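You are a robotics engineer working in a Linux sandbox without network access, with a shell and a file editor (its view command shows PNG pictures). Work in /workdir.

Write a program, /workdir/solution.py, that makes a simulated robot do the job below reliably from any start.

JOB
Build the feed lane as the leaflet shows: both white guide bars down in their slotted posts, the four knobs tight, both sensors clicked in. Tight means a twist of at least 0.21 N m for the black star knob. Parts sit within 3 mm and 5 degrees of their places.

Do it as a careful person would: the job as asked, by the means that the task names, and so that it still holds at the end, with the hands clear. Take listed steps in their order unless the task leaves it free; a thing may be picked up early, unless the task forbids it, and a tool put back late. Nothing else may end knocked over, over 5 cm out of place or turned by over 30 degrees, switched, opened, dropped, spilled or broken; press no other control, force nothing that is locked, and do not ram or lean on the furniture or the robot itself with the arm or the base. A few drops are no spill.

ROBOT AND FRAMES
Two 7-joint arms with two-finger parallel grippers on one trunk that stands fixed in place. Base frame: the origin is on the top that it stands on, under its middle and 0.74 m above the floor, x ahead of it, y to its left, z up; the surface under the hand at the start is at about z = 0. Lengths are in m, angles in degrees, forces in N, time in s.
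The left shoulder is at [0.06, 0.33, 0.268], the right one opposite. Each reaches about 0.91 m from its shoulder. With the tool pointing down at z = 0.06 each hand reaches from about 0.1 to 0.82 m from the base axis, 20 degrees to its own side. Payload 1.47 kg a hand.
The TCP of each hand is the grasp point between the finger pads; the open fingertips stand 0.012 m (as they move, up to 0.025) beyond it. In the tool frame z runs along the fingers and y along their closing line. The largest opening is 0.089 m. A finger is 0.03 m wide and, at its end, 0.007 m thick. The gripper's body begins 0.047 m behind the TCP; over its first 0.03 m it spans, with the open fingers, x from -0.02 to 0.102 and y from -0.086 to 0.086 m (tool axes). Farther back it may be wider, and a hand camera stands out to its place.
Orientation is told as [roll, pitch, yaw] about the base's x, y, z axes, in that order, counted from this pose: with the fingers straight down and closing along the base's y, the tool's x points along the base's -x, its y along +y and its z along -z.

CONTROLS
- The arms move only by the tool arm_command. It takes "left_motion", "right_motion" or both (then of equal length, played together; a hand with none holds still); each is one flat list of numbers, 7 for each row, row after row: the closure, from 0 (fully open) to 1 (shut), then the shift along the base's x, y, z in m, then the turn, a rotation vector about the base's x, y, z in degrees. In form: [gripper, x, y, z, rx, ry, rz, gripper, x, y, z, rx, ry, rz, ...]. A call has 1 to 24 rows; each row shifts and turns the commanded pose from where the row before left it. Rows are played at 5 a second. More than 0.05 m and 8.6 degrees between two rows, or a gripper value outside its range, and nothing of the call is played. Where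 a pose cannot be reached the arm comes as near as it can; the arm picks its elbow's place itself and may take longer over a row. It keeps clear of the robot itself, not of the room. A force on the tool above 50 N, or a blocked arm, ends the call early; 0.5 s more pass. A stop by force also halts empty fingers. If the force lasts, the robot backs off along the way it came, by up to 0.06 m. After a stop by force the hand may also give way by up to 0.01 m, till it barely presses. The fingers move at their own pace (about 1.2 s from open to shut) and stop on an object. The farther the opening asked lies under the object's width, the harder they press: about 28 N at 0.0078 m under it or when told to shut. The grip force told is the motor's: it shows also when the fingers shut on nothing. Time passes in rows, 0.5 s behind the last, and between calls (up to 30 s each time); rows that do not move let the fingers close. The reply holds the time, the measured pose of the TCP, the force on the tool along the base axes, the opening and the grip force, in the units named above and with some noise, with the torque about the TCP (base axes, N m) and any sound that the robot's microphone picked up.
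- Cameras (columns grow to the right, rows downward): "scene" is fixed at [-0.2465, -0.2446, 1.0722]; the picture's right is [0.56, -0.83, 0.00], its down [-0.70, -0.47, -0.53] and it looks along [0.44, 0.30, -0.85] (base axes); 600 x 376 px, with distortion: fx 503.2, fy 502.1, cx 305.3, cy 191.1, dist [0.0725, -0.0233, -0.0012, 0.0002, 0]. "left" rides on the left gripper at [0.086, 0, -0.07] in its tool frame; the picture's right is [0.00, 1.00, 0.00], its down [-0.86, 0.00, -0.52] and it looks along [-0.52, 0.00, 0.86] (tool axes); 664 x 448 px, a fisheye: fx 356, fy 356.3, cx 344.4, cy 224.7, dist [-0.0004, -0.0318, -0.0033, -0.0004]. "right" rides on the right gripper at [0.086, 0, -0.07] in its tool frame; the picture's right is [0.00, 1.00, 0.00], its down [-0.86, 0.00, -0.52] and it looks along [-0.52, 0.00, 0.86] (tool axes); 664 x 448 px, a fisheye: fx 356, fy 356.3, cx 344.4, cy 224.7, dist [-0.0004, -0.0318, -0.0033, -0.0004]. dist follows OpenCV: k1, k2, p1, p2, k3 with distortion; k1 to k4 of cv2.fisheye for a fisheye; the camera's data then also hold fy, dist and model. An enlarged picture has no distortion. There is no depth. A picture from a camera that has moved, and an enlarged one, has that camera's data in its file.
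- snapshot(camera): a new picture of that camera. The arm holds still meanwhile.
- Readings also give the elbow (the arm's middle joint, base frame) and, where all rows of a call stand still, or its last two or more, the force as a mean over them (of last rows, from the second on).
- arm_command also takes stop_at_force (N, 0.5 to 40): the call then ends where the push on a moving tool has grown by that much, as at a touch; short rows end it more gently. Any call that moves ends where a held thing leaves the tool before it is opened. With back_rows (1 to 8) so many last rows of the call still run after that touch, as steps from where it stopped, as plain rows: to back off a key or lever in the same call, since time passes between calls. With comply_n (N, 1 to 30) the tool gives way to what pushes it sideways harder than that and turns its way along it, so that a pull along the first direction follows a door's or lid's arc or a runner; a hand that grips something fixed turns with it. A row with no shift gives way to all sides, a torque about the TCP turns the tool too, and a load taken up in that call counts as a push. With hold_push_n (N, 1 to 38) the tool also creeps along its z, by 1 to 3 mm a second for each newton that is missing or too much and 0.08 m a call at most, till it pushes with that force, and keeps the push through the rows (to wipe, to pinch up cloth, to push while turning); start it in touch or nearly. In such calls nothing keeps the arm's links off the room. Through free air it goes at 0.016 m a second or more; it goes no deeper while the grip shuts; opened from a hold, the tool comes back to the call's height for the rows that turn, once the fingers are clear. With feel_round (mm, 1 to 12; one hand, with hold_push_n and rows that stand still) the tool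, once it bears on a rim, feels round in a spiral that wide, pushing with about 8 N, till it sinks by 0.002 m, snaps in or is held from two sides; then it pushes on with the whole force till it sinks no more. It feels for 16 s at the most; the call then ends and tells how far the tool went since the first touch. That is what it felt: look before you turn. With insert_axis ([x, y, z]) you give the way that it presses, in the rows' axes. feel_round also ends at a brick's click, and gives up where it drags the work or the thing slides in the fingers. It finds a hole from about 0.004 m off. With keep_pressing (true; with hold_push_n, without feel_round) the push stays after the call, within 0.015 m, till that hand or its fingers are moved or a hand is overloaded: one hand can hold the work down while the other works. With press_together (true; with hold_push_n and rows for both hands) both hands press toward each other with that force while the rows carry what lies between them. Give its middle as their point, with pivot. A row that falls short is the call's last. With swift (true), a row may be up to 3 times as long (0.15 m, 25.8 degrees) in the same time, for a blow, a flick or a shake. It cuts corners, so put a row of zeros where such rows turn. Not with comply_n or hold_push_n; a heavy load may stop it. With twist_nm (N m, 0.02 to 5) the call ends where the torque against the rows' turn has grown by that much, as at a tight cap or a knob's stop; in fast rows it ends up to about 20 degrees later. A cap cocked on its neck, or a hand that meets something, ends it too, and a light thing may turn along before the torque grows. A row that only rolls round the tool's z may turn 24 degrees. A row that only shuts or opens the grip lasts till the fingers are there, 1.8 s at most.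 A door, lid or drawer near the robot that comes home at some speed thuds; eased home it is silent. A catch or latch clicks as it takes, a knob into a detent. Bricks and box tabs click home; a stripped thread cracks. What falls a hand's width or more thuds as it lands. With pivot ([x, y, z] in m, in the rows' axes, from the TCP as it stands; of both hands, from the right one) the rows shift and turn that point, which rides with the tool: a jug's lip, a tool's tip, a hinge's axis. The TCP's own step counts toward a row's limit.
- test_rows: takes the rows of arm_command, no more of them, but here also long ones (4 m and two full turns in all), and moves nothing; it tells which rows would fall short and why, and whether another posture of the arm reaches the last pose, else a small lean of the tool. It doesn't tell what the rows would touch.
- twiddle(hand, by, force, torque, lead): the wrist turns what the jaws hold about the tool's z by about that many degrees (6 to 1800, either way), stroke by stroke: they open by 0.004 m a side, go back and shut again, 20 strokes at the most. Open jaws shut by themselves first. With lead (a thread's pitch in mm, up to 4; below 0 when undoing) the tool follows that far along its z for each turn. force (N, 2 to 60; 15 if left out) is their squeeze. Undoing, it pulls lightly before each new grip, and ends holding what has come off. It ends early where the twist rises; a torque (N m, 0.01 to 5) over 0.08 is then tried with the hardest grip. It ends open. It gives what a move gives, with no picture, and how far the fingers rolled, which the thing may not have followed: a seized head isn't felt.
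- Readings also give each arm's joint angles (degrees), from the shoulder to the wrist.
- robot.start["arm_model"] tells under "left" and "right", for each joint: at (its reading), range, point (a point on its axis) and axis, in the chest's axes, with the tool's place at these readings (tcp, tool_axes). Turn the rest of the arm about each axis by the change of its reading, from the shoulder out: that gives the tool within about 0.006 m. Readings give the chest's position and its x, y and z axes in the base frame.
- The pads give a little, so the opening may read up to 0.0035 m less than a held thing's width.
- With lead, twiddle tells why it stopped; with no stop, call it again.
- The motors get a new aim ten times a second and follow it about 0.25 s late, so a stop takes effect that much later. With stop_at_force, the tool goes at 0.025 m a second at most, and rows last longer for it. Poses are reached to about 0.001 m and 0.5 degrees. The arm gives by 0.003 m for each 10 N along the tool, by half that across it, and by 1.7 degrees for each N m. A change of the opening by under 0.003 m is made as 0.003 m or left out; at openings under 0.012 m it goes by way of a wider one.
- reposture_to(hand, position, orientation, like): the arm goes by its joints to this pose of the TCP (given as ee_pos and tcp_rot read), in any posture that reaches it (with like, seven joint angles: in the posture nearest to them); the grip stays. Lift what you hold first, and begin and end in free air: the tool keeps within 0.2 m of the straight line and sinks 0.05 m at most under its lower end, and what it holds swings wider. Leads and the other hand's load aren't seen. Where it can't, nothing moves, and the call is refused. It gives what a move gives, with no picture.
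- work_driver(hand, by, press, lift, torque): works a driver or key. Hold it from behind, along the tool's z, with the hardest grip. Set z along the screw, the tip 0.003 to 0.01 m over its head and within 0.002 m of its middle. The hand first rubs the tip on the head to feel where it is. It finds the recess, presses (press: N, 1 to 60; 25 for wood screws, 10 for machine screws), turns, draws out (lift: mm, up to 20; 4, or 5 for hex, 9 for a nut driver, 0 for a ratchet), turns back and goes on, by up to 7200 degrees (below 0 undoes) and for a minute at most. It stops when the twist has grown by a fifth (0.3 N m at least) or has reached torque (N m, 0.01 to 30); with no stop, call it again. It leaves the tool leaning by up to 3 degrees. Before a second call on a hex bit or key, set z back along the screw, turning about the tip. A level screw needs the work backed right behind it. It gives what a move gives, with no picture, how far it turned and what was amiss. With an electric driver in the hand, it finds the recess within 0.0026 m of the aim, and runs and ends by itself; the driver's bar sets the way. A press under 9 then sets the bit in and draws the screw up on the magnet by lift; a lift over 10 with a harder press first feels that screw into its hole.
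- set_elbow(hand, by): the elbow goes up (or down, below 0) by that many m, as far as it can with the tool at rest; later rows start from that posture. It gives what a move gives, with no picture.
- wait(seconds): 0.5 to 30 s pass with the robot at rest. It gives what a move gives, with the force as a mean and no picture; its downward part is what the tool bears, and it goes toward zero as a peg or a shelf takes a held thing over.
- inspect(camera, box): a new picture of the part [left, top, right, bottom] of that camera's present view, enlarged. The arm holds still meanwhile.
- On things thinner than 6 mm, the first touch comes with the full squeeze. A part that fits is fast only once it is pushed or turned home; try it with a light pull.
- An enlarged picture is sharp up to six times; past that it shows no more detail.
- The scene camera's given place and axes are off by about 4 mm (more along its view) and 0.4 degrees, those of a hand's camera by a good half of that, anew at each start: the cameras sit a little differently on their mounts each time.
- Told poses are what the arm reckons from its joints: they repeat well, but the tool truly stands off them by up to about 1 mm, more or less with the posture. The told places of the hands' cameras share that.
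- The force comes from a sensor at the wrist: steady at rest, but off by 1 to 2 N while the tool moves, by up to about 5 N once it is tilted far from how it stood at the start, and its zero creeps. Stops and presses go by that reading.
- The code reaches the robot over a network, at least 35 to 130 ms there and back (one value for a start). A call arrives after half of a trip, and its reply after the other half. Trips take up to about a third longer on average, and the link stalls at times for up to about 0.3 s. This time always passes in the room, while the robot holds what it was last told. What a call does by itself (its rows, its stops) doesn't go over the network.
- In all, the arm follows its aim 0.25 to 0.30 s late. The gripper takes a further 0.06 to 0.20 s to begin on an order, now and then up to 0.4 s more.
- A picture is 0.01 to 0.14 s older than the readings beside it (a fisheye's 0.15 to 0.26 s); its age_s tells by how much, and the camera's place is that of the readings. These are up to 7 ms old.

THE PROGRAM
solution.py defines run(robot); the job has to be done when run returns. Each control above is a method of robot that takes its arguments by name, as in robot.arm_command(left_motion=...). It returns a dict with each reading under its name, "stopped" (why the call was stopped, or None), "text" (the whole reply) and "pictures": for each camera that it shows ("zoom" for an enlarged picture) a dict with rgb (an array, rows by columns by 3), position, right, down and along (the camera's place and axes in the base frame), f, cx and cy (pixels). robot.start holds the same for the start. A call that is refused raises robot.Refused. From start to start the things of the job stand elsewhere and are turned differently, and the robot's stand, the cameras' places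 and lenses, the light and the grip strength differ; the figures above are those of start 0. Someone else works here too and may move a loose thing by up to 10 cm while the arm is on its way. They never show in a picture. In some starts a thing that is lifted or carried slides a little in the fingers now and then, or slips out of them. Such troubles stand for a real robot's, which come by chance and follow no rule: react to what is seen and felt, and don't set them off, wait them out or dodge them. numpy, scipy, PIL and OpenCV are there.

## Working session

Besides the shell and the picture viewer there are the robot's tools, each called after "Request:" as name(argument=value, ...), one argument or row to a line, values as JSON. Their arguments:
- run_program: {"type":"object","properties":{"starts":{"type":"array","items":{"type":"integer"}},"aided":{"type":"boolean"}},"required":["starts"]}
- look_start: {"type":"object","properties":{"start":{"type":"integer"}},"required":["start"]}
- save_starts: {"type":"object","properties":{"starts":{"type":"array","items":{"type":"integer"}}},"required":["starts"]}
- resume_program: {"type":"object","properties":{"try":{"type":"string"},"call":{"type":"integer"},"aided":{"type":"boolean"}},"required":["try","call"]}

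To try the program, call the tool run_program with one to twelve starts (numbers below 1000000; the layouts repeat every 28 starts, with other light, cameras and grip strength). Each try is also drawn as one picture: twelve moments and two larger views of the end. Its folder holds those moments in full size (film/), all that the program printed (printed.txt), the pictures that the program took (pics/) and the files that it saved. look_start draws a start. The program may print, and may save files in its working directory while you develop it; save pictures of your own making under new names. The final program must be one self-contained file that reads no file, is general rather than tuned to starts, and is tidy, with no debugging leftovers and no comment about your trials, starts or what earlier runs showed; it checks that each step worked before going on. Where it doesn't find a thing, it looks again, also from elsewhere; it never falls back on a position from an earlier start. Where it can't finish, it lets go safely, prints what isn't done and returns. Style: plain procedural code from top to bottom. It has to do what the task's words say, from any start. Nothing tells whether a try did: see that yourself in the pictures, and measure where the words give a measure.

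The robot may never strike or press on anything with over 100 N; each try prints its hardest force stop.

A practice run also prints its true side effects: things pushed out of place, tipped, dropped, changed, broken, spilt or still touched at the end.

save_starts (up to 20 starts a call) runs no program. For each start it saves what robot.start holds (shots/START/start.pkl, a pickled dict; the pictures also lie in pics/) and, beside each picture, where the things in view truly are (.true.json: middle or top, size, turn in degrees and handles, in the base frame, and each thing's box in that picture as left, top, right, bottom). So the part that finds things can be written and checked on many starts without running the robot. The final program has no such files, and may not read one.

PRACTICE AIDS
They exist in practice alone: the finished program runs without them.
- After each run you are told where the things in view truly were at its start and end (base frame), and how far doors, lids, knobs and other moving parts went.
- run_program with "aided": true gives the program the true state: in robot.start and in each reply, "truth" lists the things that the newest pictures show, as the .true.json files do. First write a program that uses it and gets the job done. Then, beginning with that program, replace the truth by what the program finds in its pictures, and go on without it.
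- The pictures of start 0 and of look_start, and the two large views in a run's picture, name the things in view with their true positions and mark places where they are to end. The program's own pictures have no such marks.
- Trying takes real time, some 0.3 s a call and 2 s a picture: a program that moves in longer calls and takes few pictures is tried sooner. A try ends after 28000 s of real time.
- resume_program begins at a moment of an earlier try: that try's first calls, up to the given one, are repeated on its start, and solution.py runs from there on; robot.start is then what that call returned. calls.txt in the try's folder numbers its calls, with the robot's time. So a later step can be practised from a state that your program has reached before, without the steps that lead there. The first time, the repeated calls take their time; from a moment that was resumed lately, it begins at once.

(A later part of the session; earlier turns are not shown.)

```bash
cd /workdir; cat src/f_find.py src/g_parts.py
```

```text
# ------------------------------------------------------------------ finding things

BOX_CORNERS = np.array([(x, y, z) for z in (-1, 1) for x, y in CORNERS])
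TOP_VIEW = 520      # pixels across a picture that is redrawn as seen straight down, 45 degrees to each side


def to_top_view(eye, points):
    rays = np.asarray(points) - eye
    return (rays[..., :2] / np.maximum(-rays[..., 2:], 0.005) + 1) * TOP_VIEW / 2


def paint(mask, pixels, value):
    cv2.fillConvexPoly(mask, cv2.convexHull(np.round(16 * np.clip(pixels, -9999, 9999)).astype(np.int32)), value, shift=4)


def colour_maps(picture):
    """The picture redrawn as seen straight down: where each colour is, judged against the brown
    of the bench, and where the robot leaves the view free."""
    eye = picture.pose[:3, 3]
    slopes = np.arange(TOP_VIEW) * 2 / TOP_VIEW - 1
    ground = eye + eye[2] * np.dstack([*np.meshgrid(slopes, slopes), np.full((TOP_VIEW, TOP_VIEW), -1)])
    pixels = project(picture, ground)
    free = (sample(np.ones(picture.rgb.shape[:2], np.float32), pixels) > 0.99).astype(np.uint8)
    for *middle, radius in picture.spheres:
        if norm(middle - eye) > radius + 0.014 and middle[2] < eye[2] - radius:
            paint(free, to_top_view(eye, middle + 1.1 * radius * BALL), 0)
    for form, T in picture.fingers:
        paint(free, to_top_view(eye, carry(T, BOX_CORNERS * form.half)), 0)
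    free &= ((ground[..., :2] > cell.bench[0] - 0.03) & (ground[..., :2] < cell.bench[1] + 0.02)).all(axis=2)
    red, green, blue = np.log(sample(cv2.GaussianBlur(picture.rgb, (0, 0), 0.6), pixels) + 4).transpose(2, 0, 1)
    tones = np.dstack([red - blue, green - (red + blue) / 2, (red + green + blue) / 3])
    brown = tones[(free > 0) & (np.abs(tones[..., 0] - 0.5) < 0.4) & (np.abs(tones[..., 1]) < 0.15)]
    if len(brown) < 2000:
        return {}, free
    brown = brown[brown[:, 0] > np.percentile(brown[:, 0], 80) - 0.14]
    warm, green, light = (tones - np.median(brown, axis=0)).transpose(2, 0, 1)
    grey = (warm > -0.8) & (warm < -0.15) & (np.abs(green) < 0.2)
    return {"green": (green > 0.3) & (warm < 0.2), "blue": (warm < -0.9) & (green < 0.3), "red": (warm > 0.5) & (green < -0.3),
            "orange": (warm > 0.75) & (green > -0.3), "grey": grey, "dark": grey & (light < 0.3),
            "light": (warm > -0.8) & (np.abs(green) < 0.2) & (light > 0) & (warm < -0.15 + 0.2 * np.maximum(light - 0.4, 0))}, free


BALL = unit(np.vstack([BOX_CORNERS, np.eye(3), -np.eye(3)]).astype(float))


def outline_points(kind, T):
    """Points that span a thing, and points that span the piece of it which is sure to show its colour."""
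    if kind == "sensor":
        cap = [(*p, z) for p in circle(0, 0, 0.0105)[::3] for z in (0.002, 0.027)]
        return carry(T, cap + [(*p, -0.027) for p in circle(0, 0, 0.0105)[::3]]), carry(T, cap)
    if kind == "knob":
        points = carry(T, [(*p, z) for p in circle(0, 0, 0.0155)[::3] for z in (0, 0.011)])
        return points, points
    corners = carry(T, BOX_CORNERS * SHAPES[kind].half)
    corners[:, 2] = np.maximum(corners[:, 2], 0)
    return corners, corners[np.argsort(corners[:, 2])[4:]] if kind in ("post", "bar") else corners


def match_outline(kind, T, eye, evidence, window):
    """Slides a thing's outline, as seen at pose T, over a window of the evidence (1 for its colour,
    -1 for another, 0 for unknown); gives the best score and pose."""
    whole, sure = (to_top_view(eye, p) for p in outline_points(kind, T))
    corner = np.floor(whole.min(axis=0)) - 5
    masks = np.zeros((2, *(np.ceil(whole.max(axis=0)) + 6 - corner).astype(int)[::-1]), np.uint8)
    paint(masks[0], whole - corner, 1)
    paint(masks[1], sure - corner, 1)
    ring = cv2.dilate(masks[0], np.ones((9, 9), np.uint8)) - masks[0]
    template = (masks[1] / max(masks[1].sum(), 1) - ring / ring.sum()).astype(np.float32) / 2
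    size = tuple(int(v) for v in np.array(template.shape[::-1]) + 2 * window)
    patch = cv2.warpAffine(evidence, np.c_[np.eye(2), window - corner], size)
    _, score, _, at = cv2.minMaxLoc(cv2.matchTemplate(patch, template, cv2.TM_CCORR))
    return score, nudged(T, (*((np.array(at) - window) * 2 / TOP_VIEW * (eye[2] - outline_points(kind, T)[1][:, 2].mean())), 0))


def over_plate(point):
    return (np.abs(carry(inv(cell.plate), point)[:2]) < PLATE.half[:2]).all()


def suggestions(picture, kind, things):
    """For each patch of the right colour that no known thing explains: poses worth a closer test."""
    if picture.colours is None:
        picture.colours = colour_maps(picture)
    form, eye, (colours, free) = SHAPES[kind], picture.pose[:3, 3], picture.colours
    if not colours:
        return
    free, bare = free.copy(), free.copy()
    for known, T in things:
        outline = to_top_view(eye, np.maximum(carry(T, BOX_CORNERS * (known.half + 0.002)), (-9, -9, 0)))
        paint(bare, outline, 0)
        if form.colour in ("dark", "grey") or known.colour not in ("dark", "grey"):
            paint(free, outline, 0)
    evidence = np.where(colours[form.colour], free, -1.0 * free).astype(np.float32)
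    count, _, boxes, middles = cv2.connectedComponentsWithStats(
        cv2.morphologyEx((evidence > 0).astype(np.uint8), cv2.MORPH_OPEN, np.ones((3, 3), np.uint8)))
    for box, middle in zip(boxes[1:], middles[1:]):
        found = []
        for rest in form.rests:
            lying = pose(turn=rest)
            lying[2, 3] = np.abs(lying[2, :3]) @ form.half if kind != "plate" else 0
            sure = outline_points(kind, lying)[1]
            ray = np.array([*(middle * 2 / TOP_VIEW - 1), -1])
            spot = eye + (eye[2] - sure[:, 2].mean()) * ray
            if kind != "plate" and over_plate(spot):        # it has fallen there
                spot -= ray * (BAR_TOP if kind == "bridge" else PLATE_TOP)
            area = cv2.contourArea(cv2.convexHull(to_top_view(eye, sure - sure.mean(axis=0) + spot).astype(np.float32)))
            if box[4] < 0.3 * area:
                continue
            span, sectors, step = YAW_SEARCH.get(kind, (180, 1, 4))
            window = int(min(max(box[2:4]) / 3 + 6, 60))
            for sector in np.arange(0, span, step).reshape(sectors, -1):
                tries = []
                for yaw in sector:
                    T = flat(yaw=yaw) @ lying
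                    T = nudged(T, spot - outline_points(kind, T)[1].mean(axis=0))
                    tries.append(match_outline(kind, T, eye, evidence, window))
                score, T = match_outline(kind, max(tries, key=lambda t: t[0])[1], eye, evidence, 6)
                if kind == "sensor":
                    stem = to_top_view(eye, carry(T, STEM))[None]
                    score += 0.3 * sample(np.where(colours["grey"] | colours["light"], bare, -0.5 * bare), stem).mean()
                found.append((score, T))
        found = [(score, T) for score, T in found if score > 0.45]
        if found:
            yield found


STEM = np.array([(0, y, z) for y in np.linspace(-0.006, 0.006, 5) for z in np.linspace(-0.025, -0.006, 8)])
YAW_SEARCH = {"post": (360, 4, 10), "sensor": (360, 24, 15), "knob": (60, 1, 60), "block": (180, 1, 6)}


def refit(form, T, pictures, things, spread=(0.003, 0.003, 0.0005, 0.2, 0.2, 3), starts=24, frame=None):
    """The pose near T at which the shape fits the pictures best. The spread of the shifts and turns
    counts along the axes of `frame`; if there is none, along the base's axes through T."""
    frame = pose(T[:3, 3]) if frame is None else frame
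    reach = 2.5 * (max(spread[:3]) + np.radians(max(spread[3:])) * min(form.span, 0.05) / 2)
    spread, fits = [*spread, 8][:7 if form.spins and len(form.spins) > 1 else 6], []
    for spin in form.spins or (0,):
        def place(v):
            return frame @ pose(v[:3], v[3:6]) @ inv(frame) @ T @ flat(yaw=spin + v[6:].sum())

        values, support, shares, doubt = fit_edges(form, pictures, place, spread, reach, things, starts)
        fits.append(SimpleNamespace(pose=place(values), support=support, shares=shares, doubt=doubt))
    fit = max(fits, key=lambda f: f.support)
    if form.spins:
        fit.pose[:3, :3] = Rotation.align_vectors([fit.pose[:3, 2]], [T[:3, 2]])[0].as_matrix() @ T[:3, :3]
    return fit


def aim_camera(hand, point, distance, yaws):
    """Brings the hand's camera to where it sees the point from above; tells whether it could."""
    outward = (point - cell.arms[hand].points[0]) * (1, 1, 0)
    side = np.cross((0, 0, 1), unit(outward)) * (1 if norm(outward) < 0.4 else -1)
    boxes, routes = [(T, half + TRAVEL_ROOM) for T, half in travel_boxes()], []
    for slant, yaw in product((0, 15, 30), yaws):
        T = pose(point, slant * side) @ flat(yaw=yaw) @ DOWN @ pose((0.2 * distance - 0.086, 0, 0.07 - distance))
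        route = plan_route(hand, SimpleNamespace(poses=[T], tool=T, gap=finger_gap(hand), boxes=boxes))
        if route:
            middles, radii, owner = body_spheres(hand, route.way[:1], HOUSING)
            body = np.vstack([np.c_[middles[0], radii][owner < 7], other_spheres(hand, movable=True)])
            if not behind_spheres(point + 0.03 * BOX_CORNERS[:4], lens_at(hand, T).pose[:3, 3], body).any():
                routes.append(route)
                if route.cost < 1:
                    break
    for route in sorted((route for route in routes if route.cost < 5), key=lambda route: route.cost)[:2]:
        try:
            go_to(route, beads(point, route.move.tool[:3, 3], 0.07))
        except Trouble:
            continue
        play(hand, still(hand))
        return True
    return False


def yaws_near(yaw):
    return yaw + np.array([0, 40, -40, 80, -80, 130, -130, 180])


def present_yaw(hand):
    return np.degrees(np.arctan2(*-tcp(hand)[1::-1, 0]))


def hands_by_nearness(point):
    return sorted(HANDS, key=lambda hand: norm(point - cell.arms[hand].points[0]))


def view_from_above(point, distance):
    for hand in hands_by_nearness(point):
        if aim_camera(hand, point, distance, yaws_near(present_yaw(hand))):
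            return snapshot(hand)
    return None


def box(low, high):
    return pose(np.add(low, high) / 2), np.subtract(high, low) / 2


def find_plate():
    """Finds the base plate, and from it the bench, the walls and the leaflet's stand."""
    for x, y in ((0.27, 0.0), (0.3, 0.15), (0.3, -0.15), (0.2, 0.0), (0.35, 0.3), (0.35, -0.3)):
        picture = view_from_above(np.array([x, y, 0]), 0.5)
        for found in suggestions(picture, "plate", []) if picture else ():
            fit = refit(PLATE, max(found, key=lambda f: f[0])[1], [picture], [], (0.004, 0.004, 0.002, 0.3, 0.3, 2), 60)
            if fit.support > 0.25:
                set_plate(fit.pose)
                return
    raise Trouble("the base plate was not found")


def set_plate(T):
    x, y = T[:2, 3]
    cell.plate = flat(x, y, 0, np.degrees(np.arctan(T[1, 0] / T[0, 0])))
    cell.bench = np.array([(x - 0.37, y - 0.65), (x + 0.43, y + 0.65)])
    cell.wall_x, cell.wall_y = x + 0.445, y - 0.695
    cell.leaflet = pose((x + 0.227, y, 0), (0, 29.5, 0)) @ pose((0.07, 0, 0.158))
    cell.fixed = [(cell.leaflet, LEAFLET.half), (raised(cell.plate, PLATE_TOP / 2), PLATE.half * (1, 1, 0.5))]
    cell.fixed += [(cell.plate @ pose((*c, STUD_TOP / 2)), np.array([0.004, 0.004, STUD_TOP / 2])) for c in STUDS]


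def solve_mount(pictures):
    """How the camera truly sits on its mount, and where the plate is, from pictures of the plate
    that were taken with the hand turned different ways."""
    def expected(values, picture):
        return picture.pose @ inv(pose(values[:3], values[3:6])) @ inv(picture.pose) @ \
            nudged(cell.plate, (*values[6:8], 0), (0, 0, values[8]))

    def misfit(values):
        errors = [values[:3] / 0.003, values[3:6] / 0.25]
        for picture, T in fits:
            below, E = picture.pose[:3, 3] * (1, 1, 0), expected(values, picture)
            errors += [(carry(E @ inv(T), below) - below) / 0.0003, turn_between(T, E) / 0.06]
        return np.concatenate(errors)

    values = np.zeros(9)
    for spread, tries in ((0.003, 80), (0.001, 30)):
        fits = [refit(PLATE, expected(values, p), [p], [], [spread] * 3 + [100 * spread] * 3, tries) for p in pictures]
        fits = [(p, fit.pose) for p, fit in zip(pictures, fits) if fit.support > max(0.4, 0.8 * max(f.support for f in fits))]
        values = least_squares(misfit, values, loss="soft_l1", x_scale=[0.001] * 3 + [0.1] * 3 + [0.001, 0.001, 0.1]).x
    return pose(values[:3], values[3:6]), nudged(cell.plate, (*values[6:8], 0), (0, 0, values[8])), len(fits)


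# ------------------------------------------------------------------ keeping track of the parts

COUNTS = {"bar": 2, "strip": 2, "bridge": 2, "block": 1, "holder": 1, "post": 4, "sensor": 2, "knob": 4}
# The least colour score and edge support at which a thing counts as seen.
BELIEF = {"bar": (0.55, 0.55), "strip": (0.6, 0.55), "bridge": (0.5, 0.5), "block": (0.5, 0.45),
          "holder": (0.6, 0.46), "post": (0.5, 0.38), "sensor": (0.65, 0.1), "knob": (0.72, 0.25)}
LAYER = 0.16        # nothing on the bench but the leaflet is higher


def held_by(part):
    return next((hand for hand in HANDS if cell.held[hand] is part), None)


def place_of(part):
    return tcp(held_by(part)) @ part.grip if held_by(part) else part.pose


def known_things(*without):
    return [(PLATE, cell.plate), (LEAFLET, cell.leaflet)] + \
        [(SHAPES[part.kind], place_of(part)) for part in cell.parts if not any(part is w for w in without)]


def obstacles(without=None):
    return cell.fixed + [(part.pose, SHAPES[part.kind].half) for part in cell.parts
                         if part is not without and not held_by(part)]


def travel_boxes():
    return [cell.fixed[0], box((-0.3, -2, 0), (1, 2, LAYER))]


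def corners_of(kind, T):
    return carry(T, BOX_CORNERS * SHAPES[kind].half)


def filling(kind):
    """Spheres that fill a thing, in its own frame."""
    half = SHAPES[kind].half
    radius = half.min()
    steps = [np.linspace(radius - h, h - radius, int(np.ceil((h - radius) / radius)) + 1) for h in half]
    points = np.stack(np.meshgrid(*steps), axis=-1).reshape(-1, 3)
    return np.c_[points, np.full(len(points), radius)]


def load_spheres(kind, grip):
    spheres = filling(kind)
    return np.c_[carry(grip, spheres[:, :3]), spheres[:, 3]]


def present_gripper(hand):
    part = cell.held[hand]
    return hand_spheres(finger_gap(hand), load_spheres(part.kind, part.grip) if part else None)


def room_for(kind, T, boxes):
    """The gap between a thing at pose T and the nearest of the boxes."""
    spheres = filling(kind)
    return (box_gaps(carry(T, spheres[:, :3]), boxes) - spheres[:, 3]).min()


def loose(kind=None):
    return [part for part in cell.parts if part.seat is None and not held_by(part) and kind in (None, part.kind)]


def forget(part):
    """Drops a part from what is known; the next search begins where it was."""
    cell.lost_at = place_of(part)[:2, 3] - cell.plate[:2, 3]
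    cell.parts = [p for p in cell.parts if p is not part]
    cell.held = {hand: None if held is part else held for hand, held in cell.held.items()}


def rest_spread(kind, T, slack):
    """How far a resting thing's pose may be from the expected one; what has fallen on the plate may lie askew."""
    lift, tilt = (0.004, 4) if over_plate(T[:3, 3]) else (0.0005, 0.2)
    return slack, slack, lift, tilt, tilt, 1 + 30 * slack / SHAPES[kind].span


def candidates(picture, kind, closer=None):
    """The things of one kind that the picture shows and that are not known yet."""
    form, things = SHAPES[kind], known_things()
    slack = 0.002 + 0.003 * picture.pose[2, 3]
    for found in suggestions(picture, kind, things):
        best, fits = max(score for score, _ in found), []
        for score, T in found:
            if score > max(best - 0.3 if kind == "sensor" else best - 0.2, BELIEF[kind][0]):
                fit = refit(form, seated_in_holder(kind, T, picture), [closer or picture], things, rest_spread(kind, T, slack), 12)
                fit.score = score
                boxes = [(p.pose, SHAPES[p.kind].half) for p in loose() if (kind, p.kind) != ("sensor", "holder")]
                most_doubt, most_overlap = (0.002, 0.008) if over_plate(T[:3, 3]) else (0.0012, 0.004)
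                if fit.support > BELIEF[kind][1] and max(fit.doubt[:2]) < most_doubt and \
                        room_for(kind, fit.pose, boxes + cell.fixed) > -most_overlap:
                    fits.append(fit)
        if fits:
            yield max(fits, key=lambda fit: fit.support + 0.5 * fit.score)


def seated_in_holder(kind, T, picture):
    """A sensor that stands in the holder is higher than on the bench, so nearer to the camera."""
    for holder in loose("holder") if kind == "sensor" and T[2, 2] > 0.9 else ():
        if room_for(kind, T, [(holder.pose, SHAPES["holder"].half)]) < -0.013:
            toward = picture.pose[:3, 3] - carry(T, (0, 0, 0.02))
            return nudged(T, toward / toward[2] * 0.005)
    return T


def notice(picture):
    """Adds the things that are new in the picture."""
    for kind in COUNTS:
        for fit in candidates(picture, kind):
            log("new", kind, fit.pose[:3, 3], fit.score, fit.support)  # dbg
            cell.parts.append(SimpleNamespace(kind=kind, pose=fit.pose, seat=None, fast=False, sure=kind != "sensor"))


def make_sure(part):
    """Looks straight down on a sensor, whose way of lying a far view does not tell."""
    cap = carry(part.pose, (0, 0, 0.012))
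    picture = view_from_above(cap, 0.3)
    forget(part)
    if picture:
        closer = enlargement(picture.hand, cap + 0.05 * BOX_CORNERS[:4] * (1, 1, 0))
        for fit in candidates(picture, part.kind, closer):
            if norm(carry(fit.pose, (0, 0, 0.012)) - cap) < 0.05:
                log("sure", fit.pose[:3, 3], fit.pose[:3, 2], fit.score, fit.support)  # dbg
                cell.parts.append(SimpleNamespace(kind=part.kind, pose=fit.pose, seat=None, fast=False, sure=True))
        notice(picture)


def missing():
    return [kind for kind, count in COUNTS.items() if sum(part.kind == kind for part in cell.parts) < count]


def survey(wanted, everywhere=True):
    """Looks where a thing was lost, then over the whole bench, then again from other places,
    until all things of the wanted kinds are known."""
    first = [(0.18, 0.15), (0.25, 0.42), (0.05, 0.42), (-0.12, 0.42), (-0.12, 0.15),
             (-0.12, -0.15), (0.18, -0.15), (0.25, -0.42), (0.05, -0.42), (-0.12, -0.42)]
    further = [(x, side * y) for side in (1, -1) for y in (0.0, 0.28, 0.55) for x in (0.3, 0.12, -0.03, -0.2)]
    views = [] if cell.lost_at is None else [(*cell.lost_at, 0.4)] + [(*(cell.lost_at + 0.08 * c), 0.34) for c in CORNERS]
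    views += [(*p, 0.48) for p in first if everywhere] + [(*p, 0.34) for p in further if everywhere]
    for view in views + [None]:
        for part in loose():
            if not part.sure and part.kind in wanted and not (view and set(missing()) & set(wanted)):
                make_sure(part)
        if not view or not set(missing()) & set(wanted):
            break
        picture = view_from_above(carry(cell.plate, (*view[:2], 0)), view[2])
        if picture:
            keep([picture], "survey", "plate", cell.plate)  # dbg
            notice(picture)
    cell.lost_at = None


def calibrate():
    """Finds how each hand's camera sits on its mount by looking at the plate from several sides."""
    for hand, side in zip(HANDS, (1, -1)):
        pictures = []
        for y, yaw in ((0.13, -70), (0.13, 70), (0.0, 0), (-0.13, 0)):
            point = carry(cell.plate, (0, side * y, PLATE_TOP))
            if aim_camera(hand, point, 0.33, yaws_near(yaw)[:5]):
                around = np.vstack([BOX_CORNERS[:4] * (0.085, 0.08, 0), BOX_CORNERS[4:] * (0.055, 0.04, 0.13)])
                pictures.append(enlargement(hand, point + around))
        cell.mount[hand], plate, used = solve_mount(pictures)
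        log("mount", hand, cell.mount[hand][:3, 3] * 1000, plate[:3, 3], used)  # dbg
        if used < 2:
            raise Trouble(f"the {hand} camera could not be calibrated")
        set_plate(plate)
```

```bash
cd /workdir; cat src/h_plan.py
```

```text
# ------------------------------------------------------------------ planning grasps

ORDER = ("strip", "block", "post", "bar", "bridge", "knob", "sensor")
CLEAR_HEIGHT = LAYER + 0.03
ALL_ROUND = range(0, 360, 30)
SYMMETRIES = {"post": (0,), "knob": ALL_ROUND, "sensor": ALL_ROUND}
# Ways to hold a part for fitting: its kind, the turns about its z at which the fingers close on it, its width there,
# the tool's tilts, where the fingertips go (along the tool's x, and up), and a cost.
GRIPS = [("strip", (0, 180), 0.018, (0, 15, -15), (0.04, -0.002), 0),
         ("block", (90, 270), 0.0216, (0, 15, -15), (0, 0.013), 0),
         ("post", (0, 180), 0.034, (0, 15, -15, 30, -30), (0, 0.022), 0),
         ("post", (90, 270), 0.04, (15, -15, 30, -30), (0, 0.022), 2),      # a tilted pad spans the slot
         ("bar", (0, 180), 0.0216, (0, 15, -15), (0, 0.013), 0),
         ("bridge", (90, 270), 0.044, (0, 15, -15), (0, -0.004), 0),
         ("knob", ALL_ROUND, 0.03, (0,), (0, -0.004), 0),
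         ("sensor", ALL_ROUND, 0.021, (0, 45, -45, 55, -55), (0, 0.005), 0)]


def seats(kind):
    """Where the parts of a kind belong, in the plate's frame."""
    middle = POCKET_FLOOR + SHAPES[kind].half[2]
    post_top = POCKET_FLOOR + 2 * SHAPES["post"].half[2]
    bridge_top = post_top + 2 * SHAPES["bridge"].half[2]
    return {"strip": [flat(x, 0, middle, 90) for x in (-0.02, 0.02)],
            "block": [flat(0, -0.165, middle, 90)],
            "post": [flat(x, y, middle, -90 * np.sign(y)) for x, y in CORNERS * (0.052, 0.159)],
            "bar": [flat(x, 0, PLATE_TOP + SHAPES["bar"].half[2], 90) for x in (0.052, -0.052)],
            "bridge": [flat(0, y, (post_top + bridge_top) / 2, 90) for y in (-0.166, 0.166)],
            "knob": [flat(x, y, bridge_top + SHAPES["knob"].half[2]) for x, y in STUDS],
            "sensor": [flat(0, y, bridge_top + 0.003) for y in (-0.166, 0.166)]}[kind]


def tilted_tool(tips, tilt, width):
    """The tool with its fingertips at a point, closing along y and tilted about that line."""
    return pose(tips, (0, tilt, 0)) @ DOWN @ pose((0, 0, -tip_reach(width)))


def seat_grasps(kind):
    """Ways to hold a part while it is fitted, as poses of the tool in the part's frame."""
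    found = []
    for _, turns, width, tilts, (along, height), cost in (grip for grip in GRIPS if grip[0] == kind):
        for tilt, turn in product(tilts, turns):
            if kind == "sensor":        # the pads stay off the flange
                tips = (0, 0, height - 0.001 * bool(tilt) + 0.0077 * abs(np.tan(np.radians(tilt))))
            else:                       # the pads' lower corner stays at one height
                tips = (-along, 0, height + 0.0135 * abs(np.sin(np.radians(tilt))))
            found.append(SimpleNamespace(tool=flat(yaw=turn) @ tilted_tool(tips, tilt, width), width=width, cost=cost))
    return found


def bench_grasps(part):
    """Ways to hold a thing, however it rests, for moving it about the bench."""
    half, found = SHAPES[part.kind].half, []
    round_about_z = SHAPES[part.kind].spins and abs(part.pose[2, 2]) > 0.9
    for T in [part.pose @ flat(yaw=turn) for turn in (range(0, 180, 30) if round_about_z else (0,))]:
        top = T[2, 3] + np.abs(T[2, :3]) @ half
        height = max(top - 0.03, max(2 * T[2, 3] - top, 0) + 0.0025)
        for axis in (1,) if round_about_z else range(3):
            width = 2 * half[axis]
            if width > 0.07 or abs(T[2, axis]) > 0.3 or (part.kind, axis) == ("post", 0) and abs(T[2, 2]) > 0.9:
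                continue
            heading = np.degrees(np.arctan2(T[1, axis], T[0, axis]))
            for turn, tilt, aside in product((90, -90), range(-60, 61, 15), (0, 0.007, -0.007)):
                lean = np.sin(np.radians(tilt))
                tips = (aside - 0.008 * lean, 0, height + 0.0135 * abs(lean))
                tool = inv(part.pose) @ flat(*T[:2, 3], 0, heading + turn) @ tilted_tool(tips, tilt, width)
                if (box_gaps(carry(tool, HOUSING[:, :3]), [(pose(), half)]) - HOUSING[:, 3]).min() > 0.004:
                    found.append(SimpleNamespace(tool=tool, width=width, cost=100 * abs(aside) + 20 * width))
    return found


def slant_of(T):
    return np.degrees(np.arccos(np.clip(-T[2, 2], -1, 1)))


def backed(T, distance):
    return T @ pose((0, 0, -distance))


def cleared(T, spheres):
    """T raised until the spheres, given in its frame, are over everything on the bench."""
    return raised(T, max(CLEAR_HEIGHT - (carry(T, spheres[:, :3])[:, 2] - spheres[:, 3]).min(), 0.002))


def hand_room(poses, gripper, boxes):
    """The least gap that the hand keeps on its way through the poses; it may skim the bench."""
    steps = [poses[0]] + [T for A, B in zip(poses, poses[1:]) for T in between(A, B, 0.012, 5)]
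    middles, radii = np.array([carry(T, gripper[:, :3]) for T in steps]), gripper[:, 3]
    columns = np.vstack([cell.mast] + [arm.spheres[arm.links == 0] for arm in cell.arms.values()])
    return min((box_gaps(middles, boxes) - radii).min(), 10 * (middles[..., 2] - radii).min(),
               sphere_gap(middles, guarded(gripper), columns[:, :3], columns[:, 3]).min() - SELF_ROOM)


def setbacks(hand, move):
    """How often this move has gone wrong before."""
    differences = [apart(T, move.tool) for failed, T in cell.setbacks if failed == hand]
    return sum(distance < 0.03 and angle < 20 for distance, angle in differences)


def strain(hand, move):
    """Grows as a move comes too near to the shoulder or to the end of the arm's reach, and with each setback."""
    distances = wrist_reach(hand, move)
    return np.inf if distances.max() > 0.72 else \
        30 * max(distances.max() - 0.6, 0.25 - distances.min(), 0) + distances.mean() + 4 * setbacks(hand, move)


def near_boxes(part, T):
    return [(B, half) for B, half in obstacles(part) if box_gaps(T[None, :3, 3], [(B, half + (0, 0, 1))])[0] < 0.4]


def lookout(start, points):
    """The nearest pose, level with `start`, from which the hand's camera has the points in view."""
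    poses = [nudged(start, unit(start[:3, 0] * (1, 1, 0)) * shift) for shift in np.arange(0, 0.11, 0.015)]
    return next((T for T in poses if project(lens_at(HANDS[0], T), points)[:, 1].min() > 20), poses[-1])


def pick_move(part, grasp, T):
    """How the hand looks at a part at pose T, comes to it and leaves with it; None if it has no room."""
    tool = T @ grasp.tool
    if slant_of(tool) > 62:
        return None
    load, boxes = load_spheres(part.kind, inv(grasp.tool)), near_boxes(part, tool)
    if hand_room([tool], hand_spheres(grasp.width + 0.008), boxes) < 0.0015:
        return None
    for spare, back in product((0.018, 0.012, 0.008), (0.04, 0.11)):
        gripper, out = hand_spheres(grasp.width + spare), backed(tool, back)
        start, loaded = cleared(out, gripper), np.vstack([gripper, load])
        room = hand_room([start, out, tool], gripper, boxes)
        if room < (0.0015 if spare < 0.01 else 0.004):
            continue
        lifts = [raised(tool, 0.01), cleared(tool, loaded)]
        if slant_of(tool) > 5 and hand_room(lifts, loaded, boxes) < 0.001:
            lifts = [lifts[0], raised(out, 0.01), cleared(out, loaded)]
            if hand_room(lifts, load, boxes) < 0.001:
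                continue
        return SimpleNamespace(poses=[lookout(start, corners_of(part.kind, T)), start, out, tool, *lifts], tool=tool,
                               gap=grasp.width + spare, grasp=grasp, boxes=boxes, routes={},
                               cost=grasp.cost + slant_cost(tool) - 200 * min(room, 0.012) - 50 * spare)
    return None


def place_move(part, grasp, T):
    """How the hand sets a part down at pose T and leaves it; None if it has no room."""
    tool = T @ grasp.tool
    if slant_of(tool) > 62:
        return None
    gripper, boxes = hand_spheres(grasp.width + 0.008), near_boxes(part, tool)
    start = cleared(tool, np.vstack([gripper, load_spheres(part.kind, inv(grasp.tool))]))
    poses = [start, tool, backed(tool, 0.04), cleared(backed(tool, 0.04), gripper)]
    room = hand_room(poses, gripper, boxes)
    return None if room < 0.001 else SimpleNamespace(poses=poses, tool=tool, gap=grasp.width + 0.008, goal=T, boxes=boxes,
                                                     routes={}, cost=slant_cost(tool) - 100 * min(room, 0.012))


def slant_cost(tool):
    return slant_of(tool) / 15 + (slant_of(tool) / 30) ** 2


def route_of(hand, move, near=None):
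    if hand not in move.routes:
        move.routes[hand] = plan_route(hand, move, near)
    return move.routes[hand]


def easiest(options, tries=30):
    """The routes of the option (cost, hand, moves) that is cheapest with the arm's postures counted in, or None."""
    def least_cost(option):
        cost, hand, moves = option
        return cost + sum(getattr(move.routes[hand], "cost", np.inf) for move in moves if hand in move.routes)

    best, least = None, np.inf
    for _ in range(min(tries, len(options))):
        options = sorted(options, key=least_cost)
        _, hand, moves = option = options.pop(0)
        if least_cost(option) >= least - 0.5:
            break
        routes = [route_of(hand, moves[0])]
        routes += [route_of(hand, move, routes[0].way[-1]) for move in moves[1:] if routes[0]]
        if least_cost(option) < least:
            best, least = routes, least_cost(option)
    return best


def picks_of(part, grasps, T):
    """The hands and moves that can take a part from pose T, the easiest first."""
    moves = [move for move in (pick_move(part, grasp, T) for grasp in grasps) if move]
    options = [(move.cost + strain(hand, move), hand, move) for move in moves for hand in HANDS if setbacks(hand, move) < 2]
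    return sorted((option for option in options if np.isfinite(option[0])), key=lambda option: option[0])


def turned_copies(kind, T):
    return [T @ flat(yaw=turn) for turn in SYMMETRIES.get(kind, (0, 180))]


def plan_transfer(part, picks, goals, tries=30):
    """The easiest of the picks after which the same hand can set the part down at one of the goals."""
    options = []
    for cost, hand, pick in picks:
        for place in filter(None, (place_move(part, pick.grasp, goal) for goal in goals)):
            turn = apart(pick.tool, place.tool)[1]
            options.append((cost + place.cost + strain(hand, place) + turn / 200, hand, (pick, place)))
    routes = easiest(options, tries)
    return routes and SimpleNamespace(route=routes[0], goals=goals, cost=sum(route.cost for route in routes))


def plan_fitting(part, T, seat, tries=30):
    return plan_transfer(part, picks_of(part, seat_grasps(part.kind), T), turned_copies(part.kind, seat), tries)


def free_spots(part, target):
    """Places on free bench, those between the arms and toward the target first."""
    xs, ys = np.arange(0.13, cell.wall_x - 0.14, 0.015), cell.plate[1, 3] + np.arange(-0.54, 0.55, 0.015)
    points = np.stack(np.meshgrid(xs, ys, [0.005]), axis=-1).reshape(-1, 3)
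    room = box_gaps(points, obstacles(part)) - np.sort(SHAPES[part.kind].half)[1 - (part.kind == "bar")]
    columns = np.array([(0.03, 0, 0)] + [arm.points[0] * (1, 1, 0) for arm in cell.arms.values()])
    crowding = np.maximum(0.2 - norm(points[:, None] - columns, axis=2).min(axis=1), 0)
    cost = np.abs(points[:, 1] - target[1] / 3) + 0.3 * np.abs(points[:, 0] - 0.3) + 2 * crowding - 5 * np.minimum(room, 0.07)
    chosen = []
    for k in np.argsort(cost):
        if room[k] > 0.02 and all(norm(points[k, :2] - c) > 0.08 for c in chosen):
            chosen.append(points[k, :2])
    return chosen[:10]


def resting_poses(part, spot):
    """Poses at a spot on the bench: upright, and as the part rests now if that is otherwise."""
    half, up = SHAPES[part.kind].half, np.argmax(np.abs(part.pose[2, :3]))
    level = Rotation.align_vectors([np.sign(part.pose[2, up]) * np.array([0, 0, 1])], [part.pose[:3, up]])[0]
    rests = [flat(z=half[2])]
    if part.pose[2, 2] < 0.9:
        rests.append(nudged(part.pose, (0, 0, half[up]) - part.pose[:3, 3], level.as_rotvec(degrees=True)))
    poses = [flat(*spot, 0, yaw) @ rest for rest in rests for yaw in (0, 90, 180, 270, 45, 135, 225, 315)]
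    return [T for T in poses if room_for(part.kind, T, obstacles(part)) > 0.018]


def reachable_picks(part, T):
    """Yields a few different picks that can be made of a part that rests, as it does now, at pose T."""
    counts = {}
    for option in picks_of(part, seat_grasps(part.kind) + bench_grasps(part), T)[:160]:
        _, hand, move = option
        sort = hand, T[2, 2] < 0.9 and move.grasp.tool[2, 2] < -0.4
        if counts.get(sort, 0) < 3 and route_of(hand, move):
            counts[sort] = counts.get(sort, 0) + 1 / max(route_of(hand, move).cost - 1, 1)
            yield option


def can_take(part, T):
    return any(reachable_picks(part, T))


def at_its_turn(planner, part, *arguments):
    """Plans for the time when all the kinds that come before this part are fitted."""
    parts, earlier = cell.parts, ORDER[:ORDER.index(part.kind)]
    cell.parts = [p for p in parts if p.kind not in earlier] + \
        [SimpleNamespace(kind=kind, pose=cell.plate @ T, seat=n) for kind in earlier for n, T in enumerate(seats(kind))]
    plan = planner(part, *arguments)
    cell.parts = parts
    return plan


def plan_relay(part, seat):
    """A transfer to a place on the bench from which the part can go to its seat; its cost counts both ways."""
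    picks, plans = list(reachable_picks(part, part.pose)), []
    for spot in free_spots(part, seat[:3, 3]) if picks else ():
        for T in resting_poses(part, spot):
            plan = plan_transfer(part, picks, [T], 10)
            onward = plan and at_its_turn(plan_fitting, part, T, seat, 4)
            if onward:
                plan.cost += onward.cost + (T[2, 2] < 0.9)
                plans.append(plan)
                if min(p.cost for p in plans) < 1 + len(plans):
                    return min(plans, key=lambda p: p.cost)
    return min(plans, key=lambda p: p.cost, default=None)


def slides(part, boxes):
    """Free ways for a low part to slide, the most promising first: the direction in which the fingers
    come up to it, their shift, and where the part ends."""
    here, found = room_for(part.kind, part.pose, boxes), []
    for length, heading in product((0.03, 0.05, 0.08, 0.12), range(0, 360, 15)):
        inward = way = flat(yaw=heading)[:3, 0]
        if part.kind == "strip":        # it is pushed at one end, and the other end runs straight on
            inward = np.sign(way @ part.pose[:3, 0]) * part.pose[:3, 0]
        shift, turn = length * (way + (way @ inward) * inward) / 2, np.degrees(np.cross(length * way, inward) / 0.24)
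        rooms = [room_for(part.kind, nudged(part.pose, k * shift, k * turn), boxes) for k in np.linspace(0.1, 1, 10)]
        if way @ inward > 0.68 and min(rooms) > min(here, 0.004) - 0.001:
            found.append((0.2 * length - min(rooms[-1], 0.04), inward, length * way, nudged(part.pose, shift, turn)))
    return [option[1:] for option in sorted(found, key=lambda option: option[0])]


def push_move(part, tool, inward, shift, boxes):
    """How the shut fingers, turned like `tool`, come down behind a part and push it; None if they have no room."""
    gripper, steps, body = hand_spheres(0), np.arange(0.17, 0, -0.002), [(part.pose, SHAPES[part.kind].half)]
    tool = raised(tool, 0.003 - (carry(tool, gripper[:, :3])[:, 2] - gripper[:, 3]).min())
    tool = nudged(tool, -tool[:3, 2] * (1, 1, 0) * (0.012 - tool[2, 3]) / tool[2, 2])
    swept = np.vstack([carry(backed(tool, back), gripper[:, :3]) for back in (0, 0.015, 0.03, 0.045)])
    gaps = (box_gaps(swept - steps[:, None, None] * inward, body) - np.tile(gripper[:, 3], 4)).min(axis=1)
    tool = nudged(tool, -inward * steps[np.cumprod(gaps > 0.004).sum() - 1])
    tips, out = carry(tool, [(0, 0, tip_reach(0))]), backed(tool, 0.045)
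    poses = [cleared(out, gripper), out, tool, *(nudged(T, shift) for T in (tool, out, cleared(out, gripper)))]
    if tips[0, 2] > 0.018 or not 0.003 < box_gaps(tips, body)[0] < 0.035 or \
            any(hand_room(way, gripper, boxes) < 0.002 for way in ([tool], poses)):
        return None
    return SimpleNamespace(poses=poses, tool=tool, gap=0, boxes=boxes, routes={}, beyond=nudged(tool, shift + 0.004 * inward))


def plan_push(part):
    """A route to push a low part over the bench to where it can be taken, or None."""
    boxes, best, least = near_boxes(part, part.pose), None, np.inf
    turns = [flat(yaw=yaw) @ pose(turn=(0, tilt, 0)) @ DOWN @ flat(yaw=roll)
             for tilt, yaw, roll in product((0, 20, 40, 55), range(0, 360, 30), range(0, 360, 90)) if tilt or not roll]
    low = corners_of(part.kind, part.pose)[:, 2].max() < 0.035
    for tried, (inward, shift, goal) in enumerate(slides(part, boxes) if low else ()):
        if least < 2 + tried / 4:
            break
        pick = next(reachable_picks(part, goal), None)
        if not pick:
            continue
        aims = [pose(part.pose[:3, 3] + aside * np.cross(inward, (0, 0, 1))) for aside in (0, 0.006, -0.006, 0.012, -0.012)]
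        moves = [next(filter(None, (push_move(part, aim @ T, inward, shift, boxes) for aim in aims)), None) for T in turns]
        routes = easiest([(slant_cost(move.tool) + strain(hand, move), hand, (move,))
                          for move in moves if move for hand in HANDS], 60)
        cost = routes[0].cost + route_of(*pick[1:]).cost / 2 if routes else np.inf
        if cost < least:
            best, least = routes[0], cost
    return best


def plan_reach(part, height, gap, tilts=(0,), swing=0):
    """A route that takes the TCP down on a fitted part's axis, till the fingertips are at a height over its middle,
    with room to swing that far each way."""
    options = []
    for yaw, tilt in product(range(0, 360, 15), tilts):
        tool = part.pose @ flat(yaw=yaw) @ tilted_tool((0, 0, height + 0.0135 * abs(np.sin(np.radians(tilt)))), tilt, gap)
        tool[:2, 3] = part.pose[:2, 3]
        poses = [cleared(tool, hand_spheres(gap))] + [nudged(tool, turn=(0, 0, k * swing)) for k in (0, 1, -1)]
        move = SimpleNamespace(poses=poses, tool=tool, gap=gap, boxes=near_boxes(part, tool), routes={})
        if hand_room(poses, hand_spheres(gap), move.boxes) > 0.001:
            options += [(strain(hand, move) + slant_cost(tool) + apart(tcp(hand), tool)[0] +
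                         apart(tcp(hand), tool)[1] / 200, hand, (move,)) for hand in HANDS]
    routes = easiest(options, 100)
    if not routes:
        cell.setbacks = []
        raise Trouble(f"the {part.kind} cannot be reached on its seat")
    return routes[0]
```

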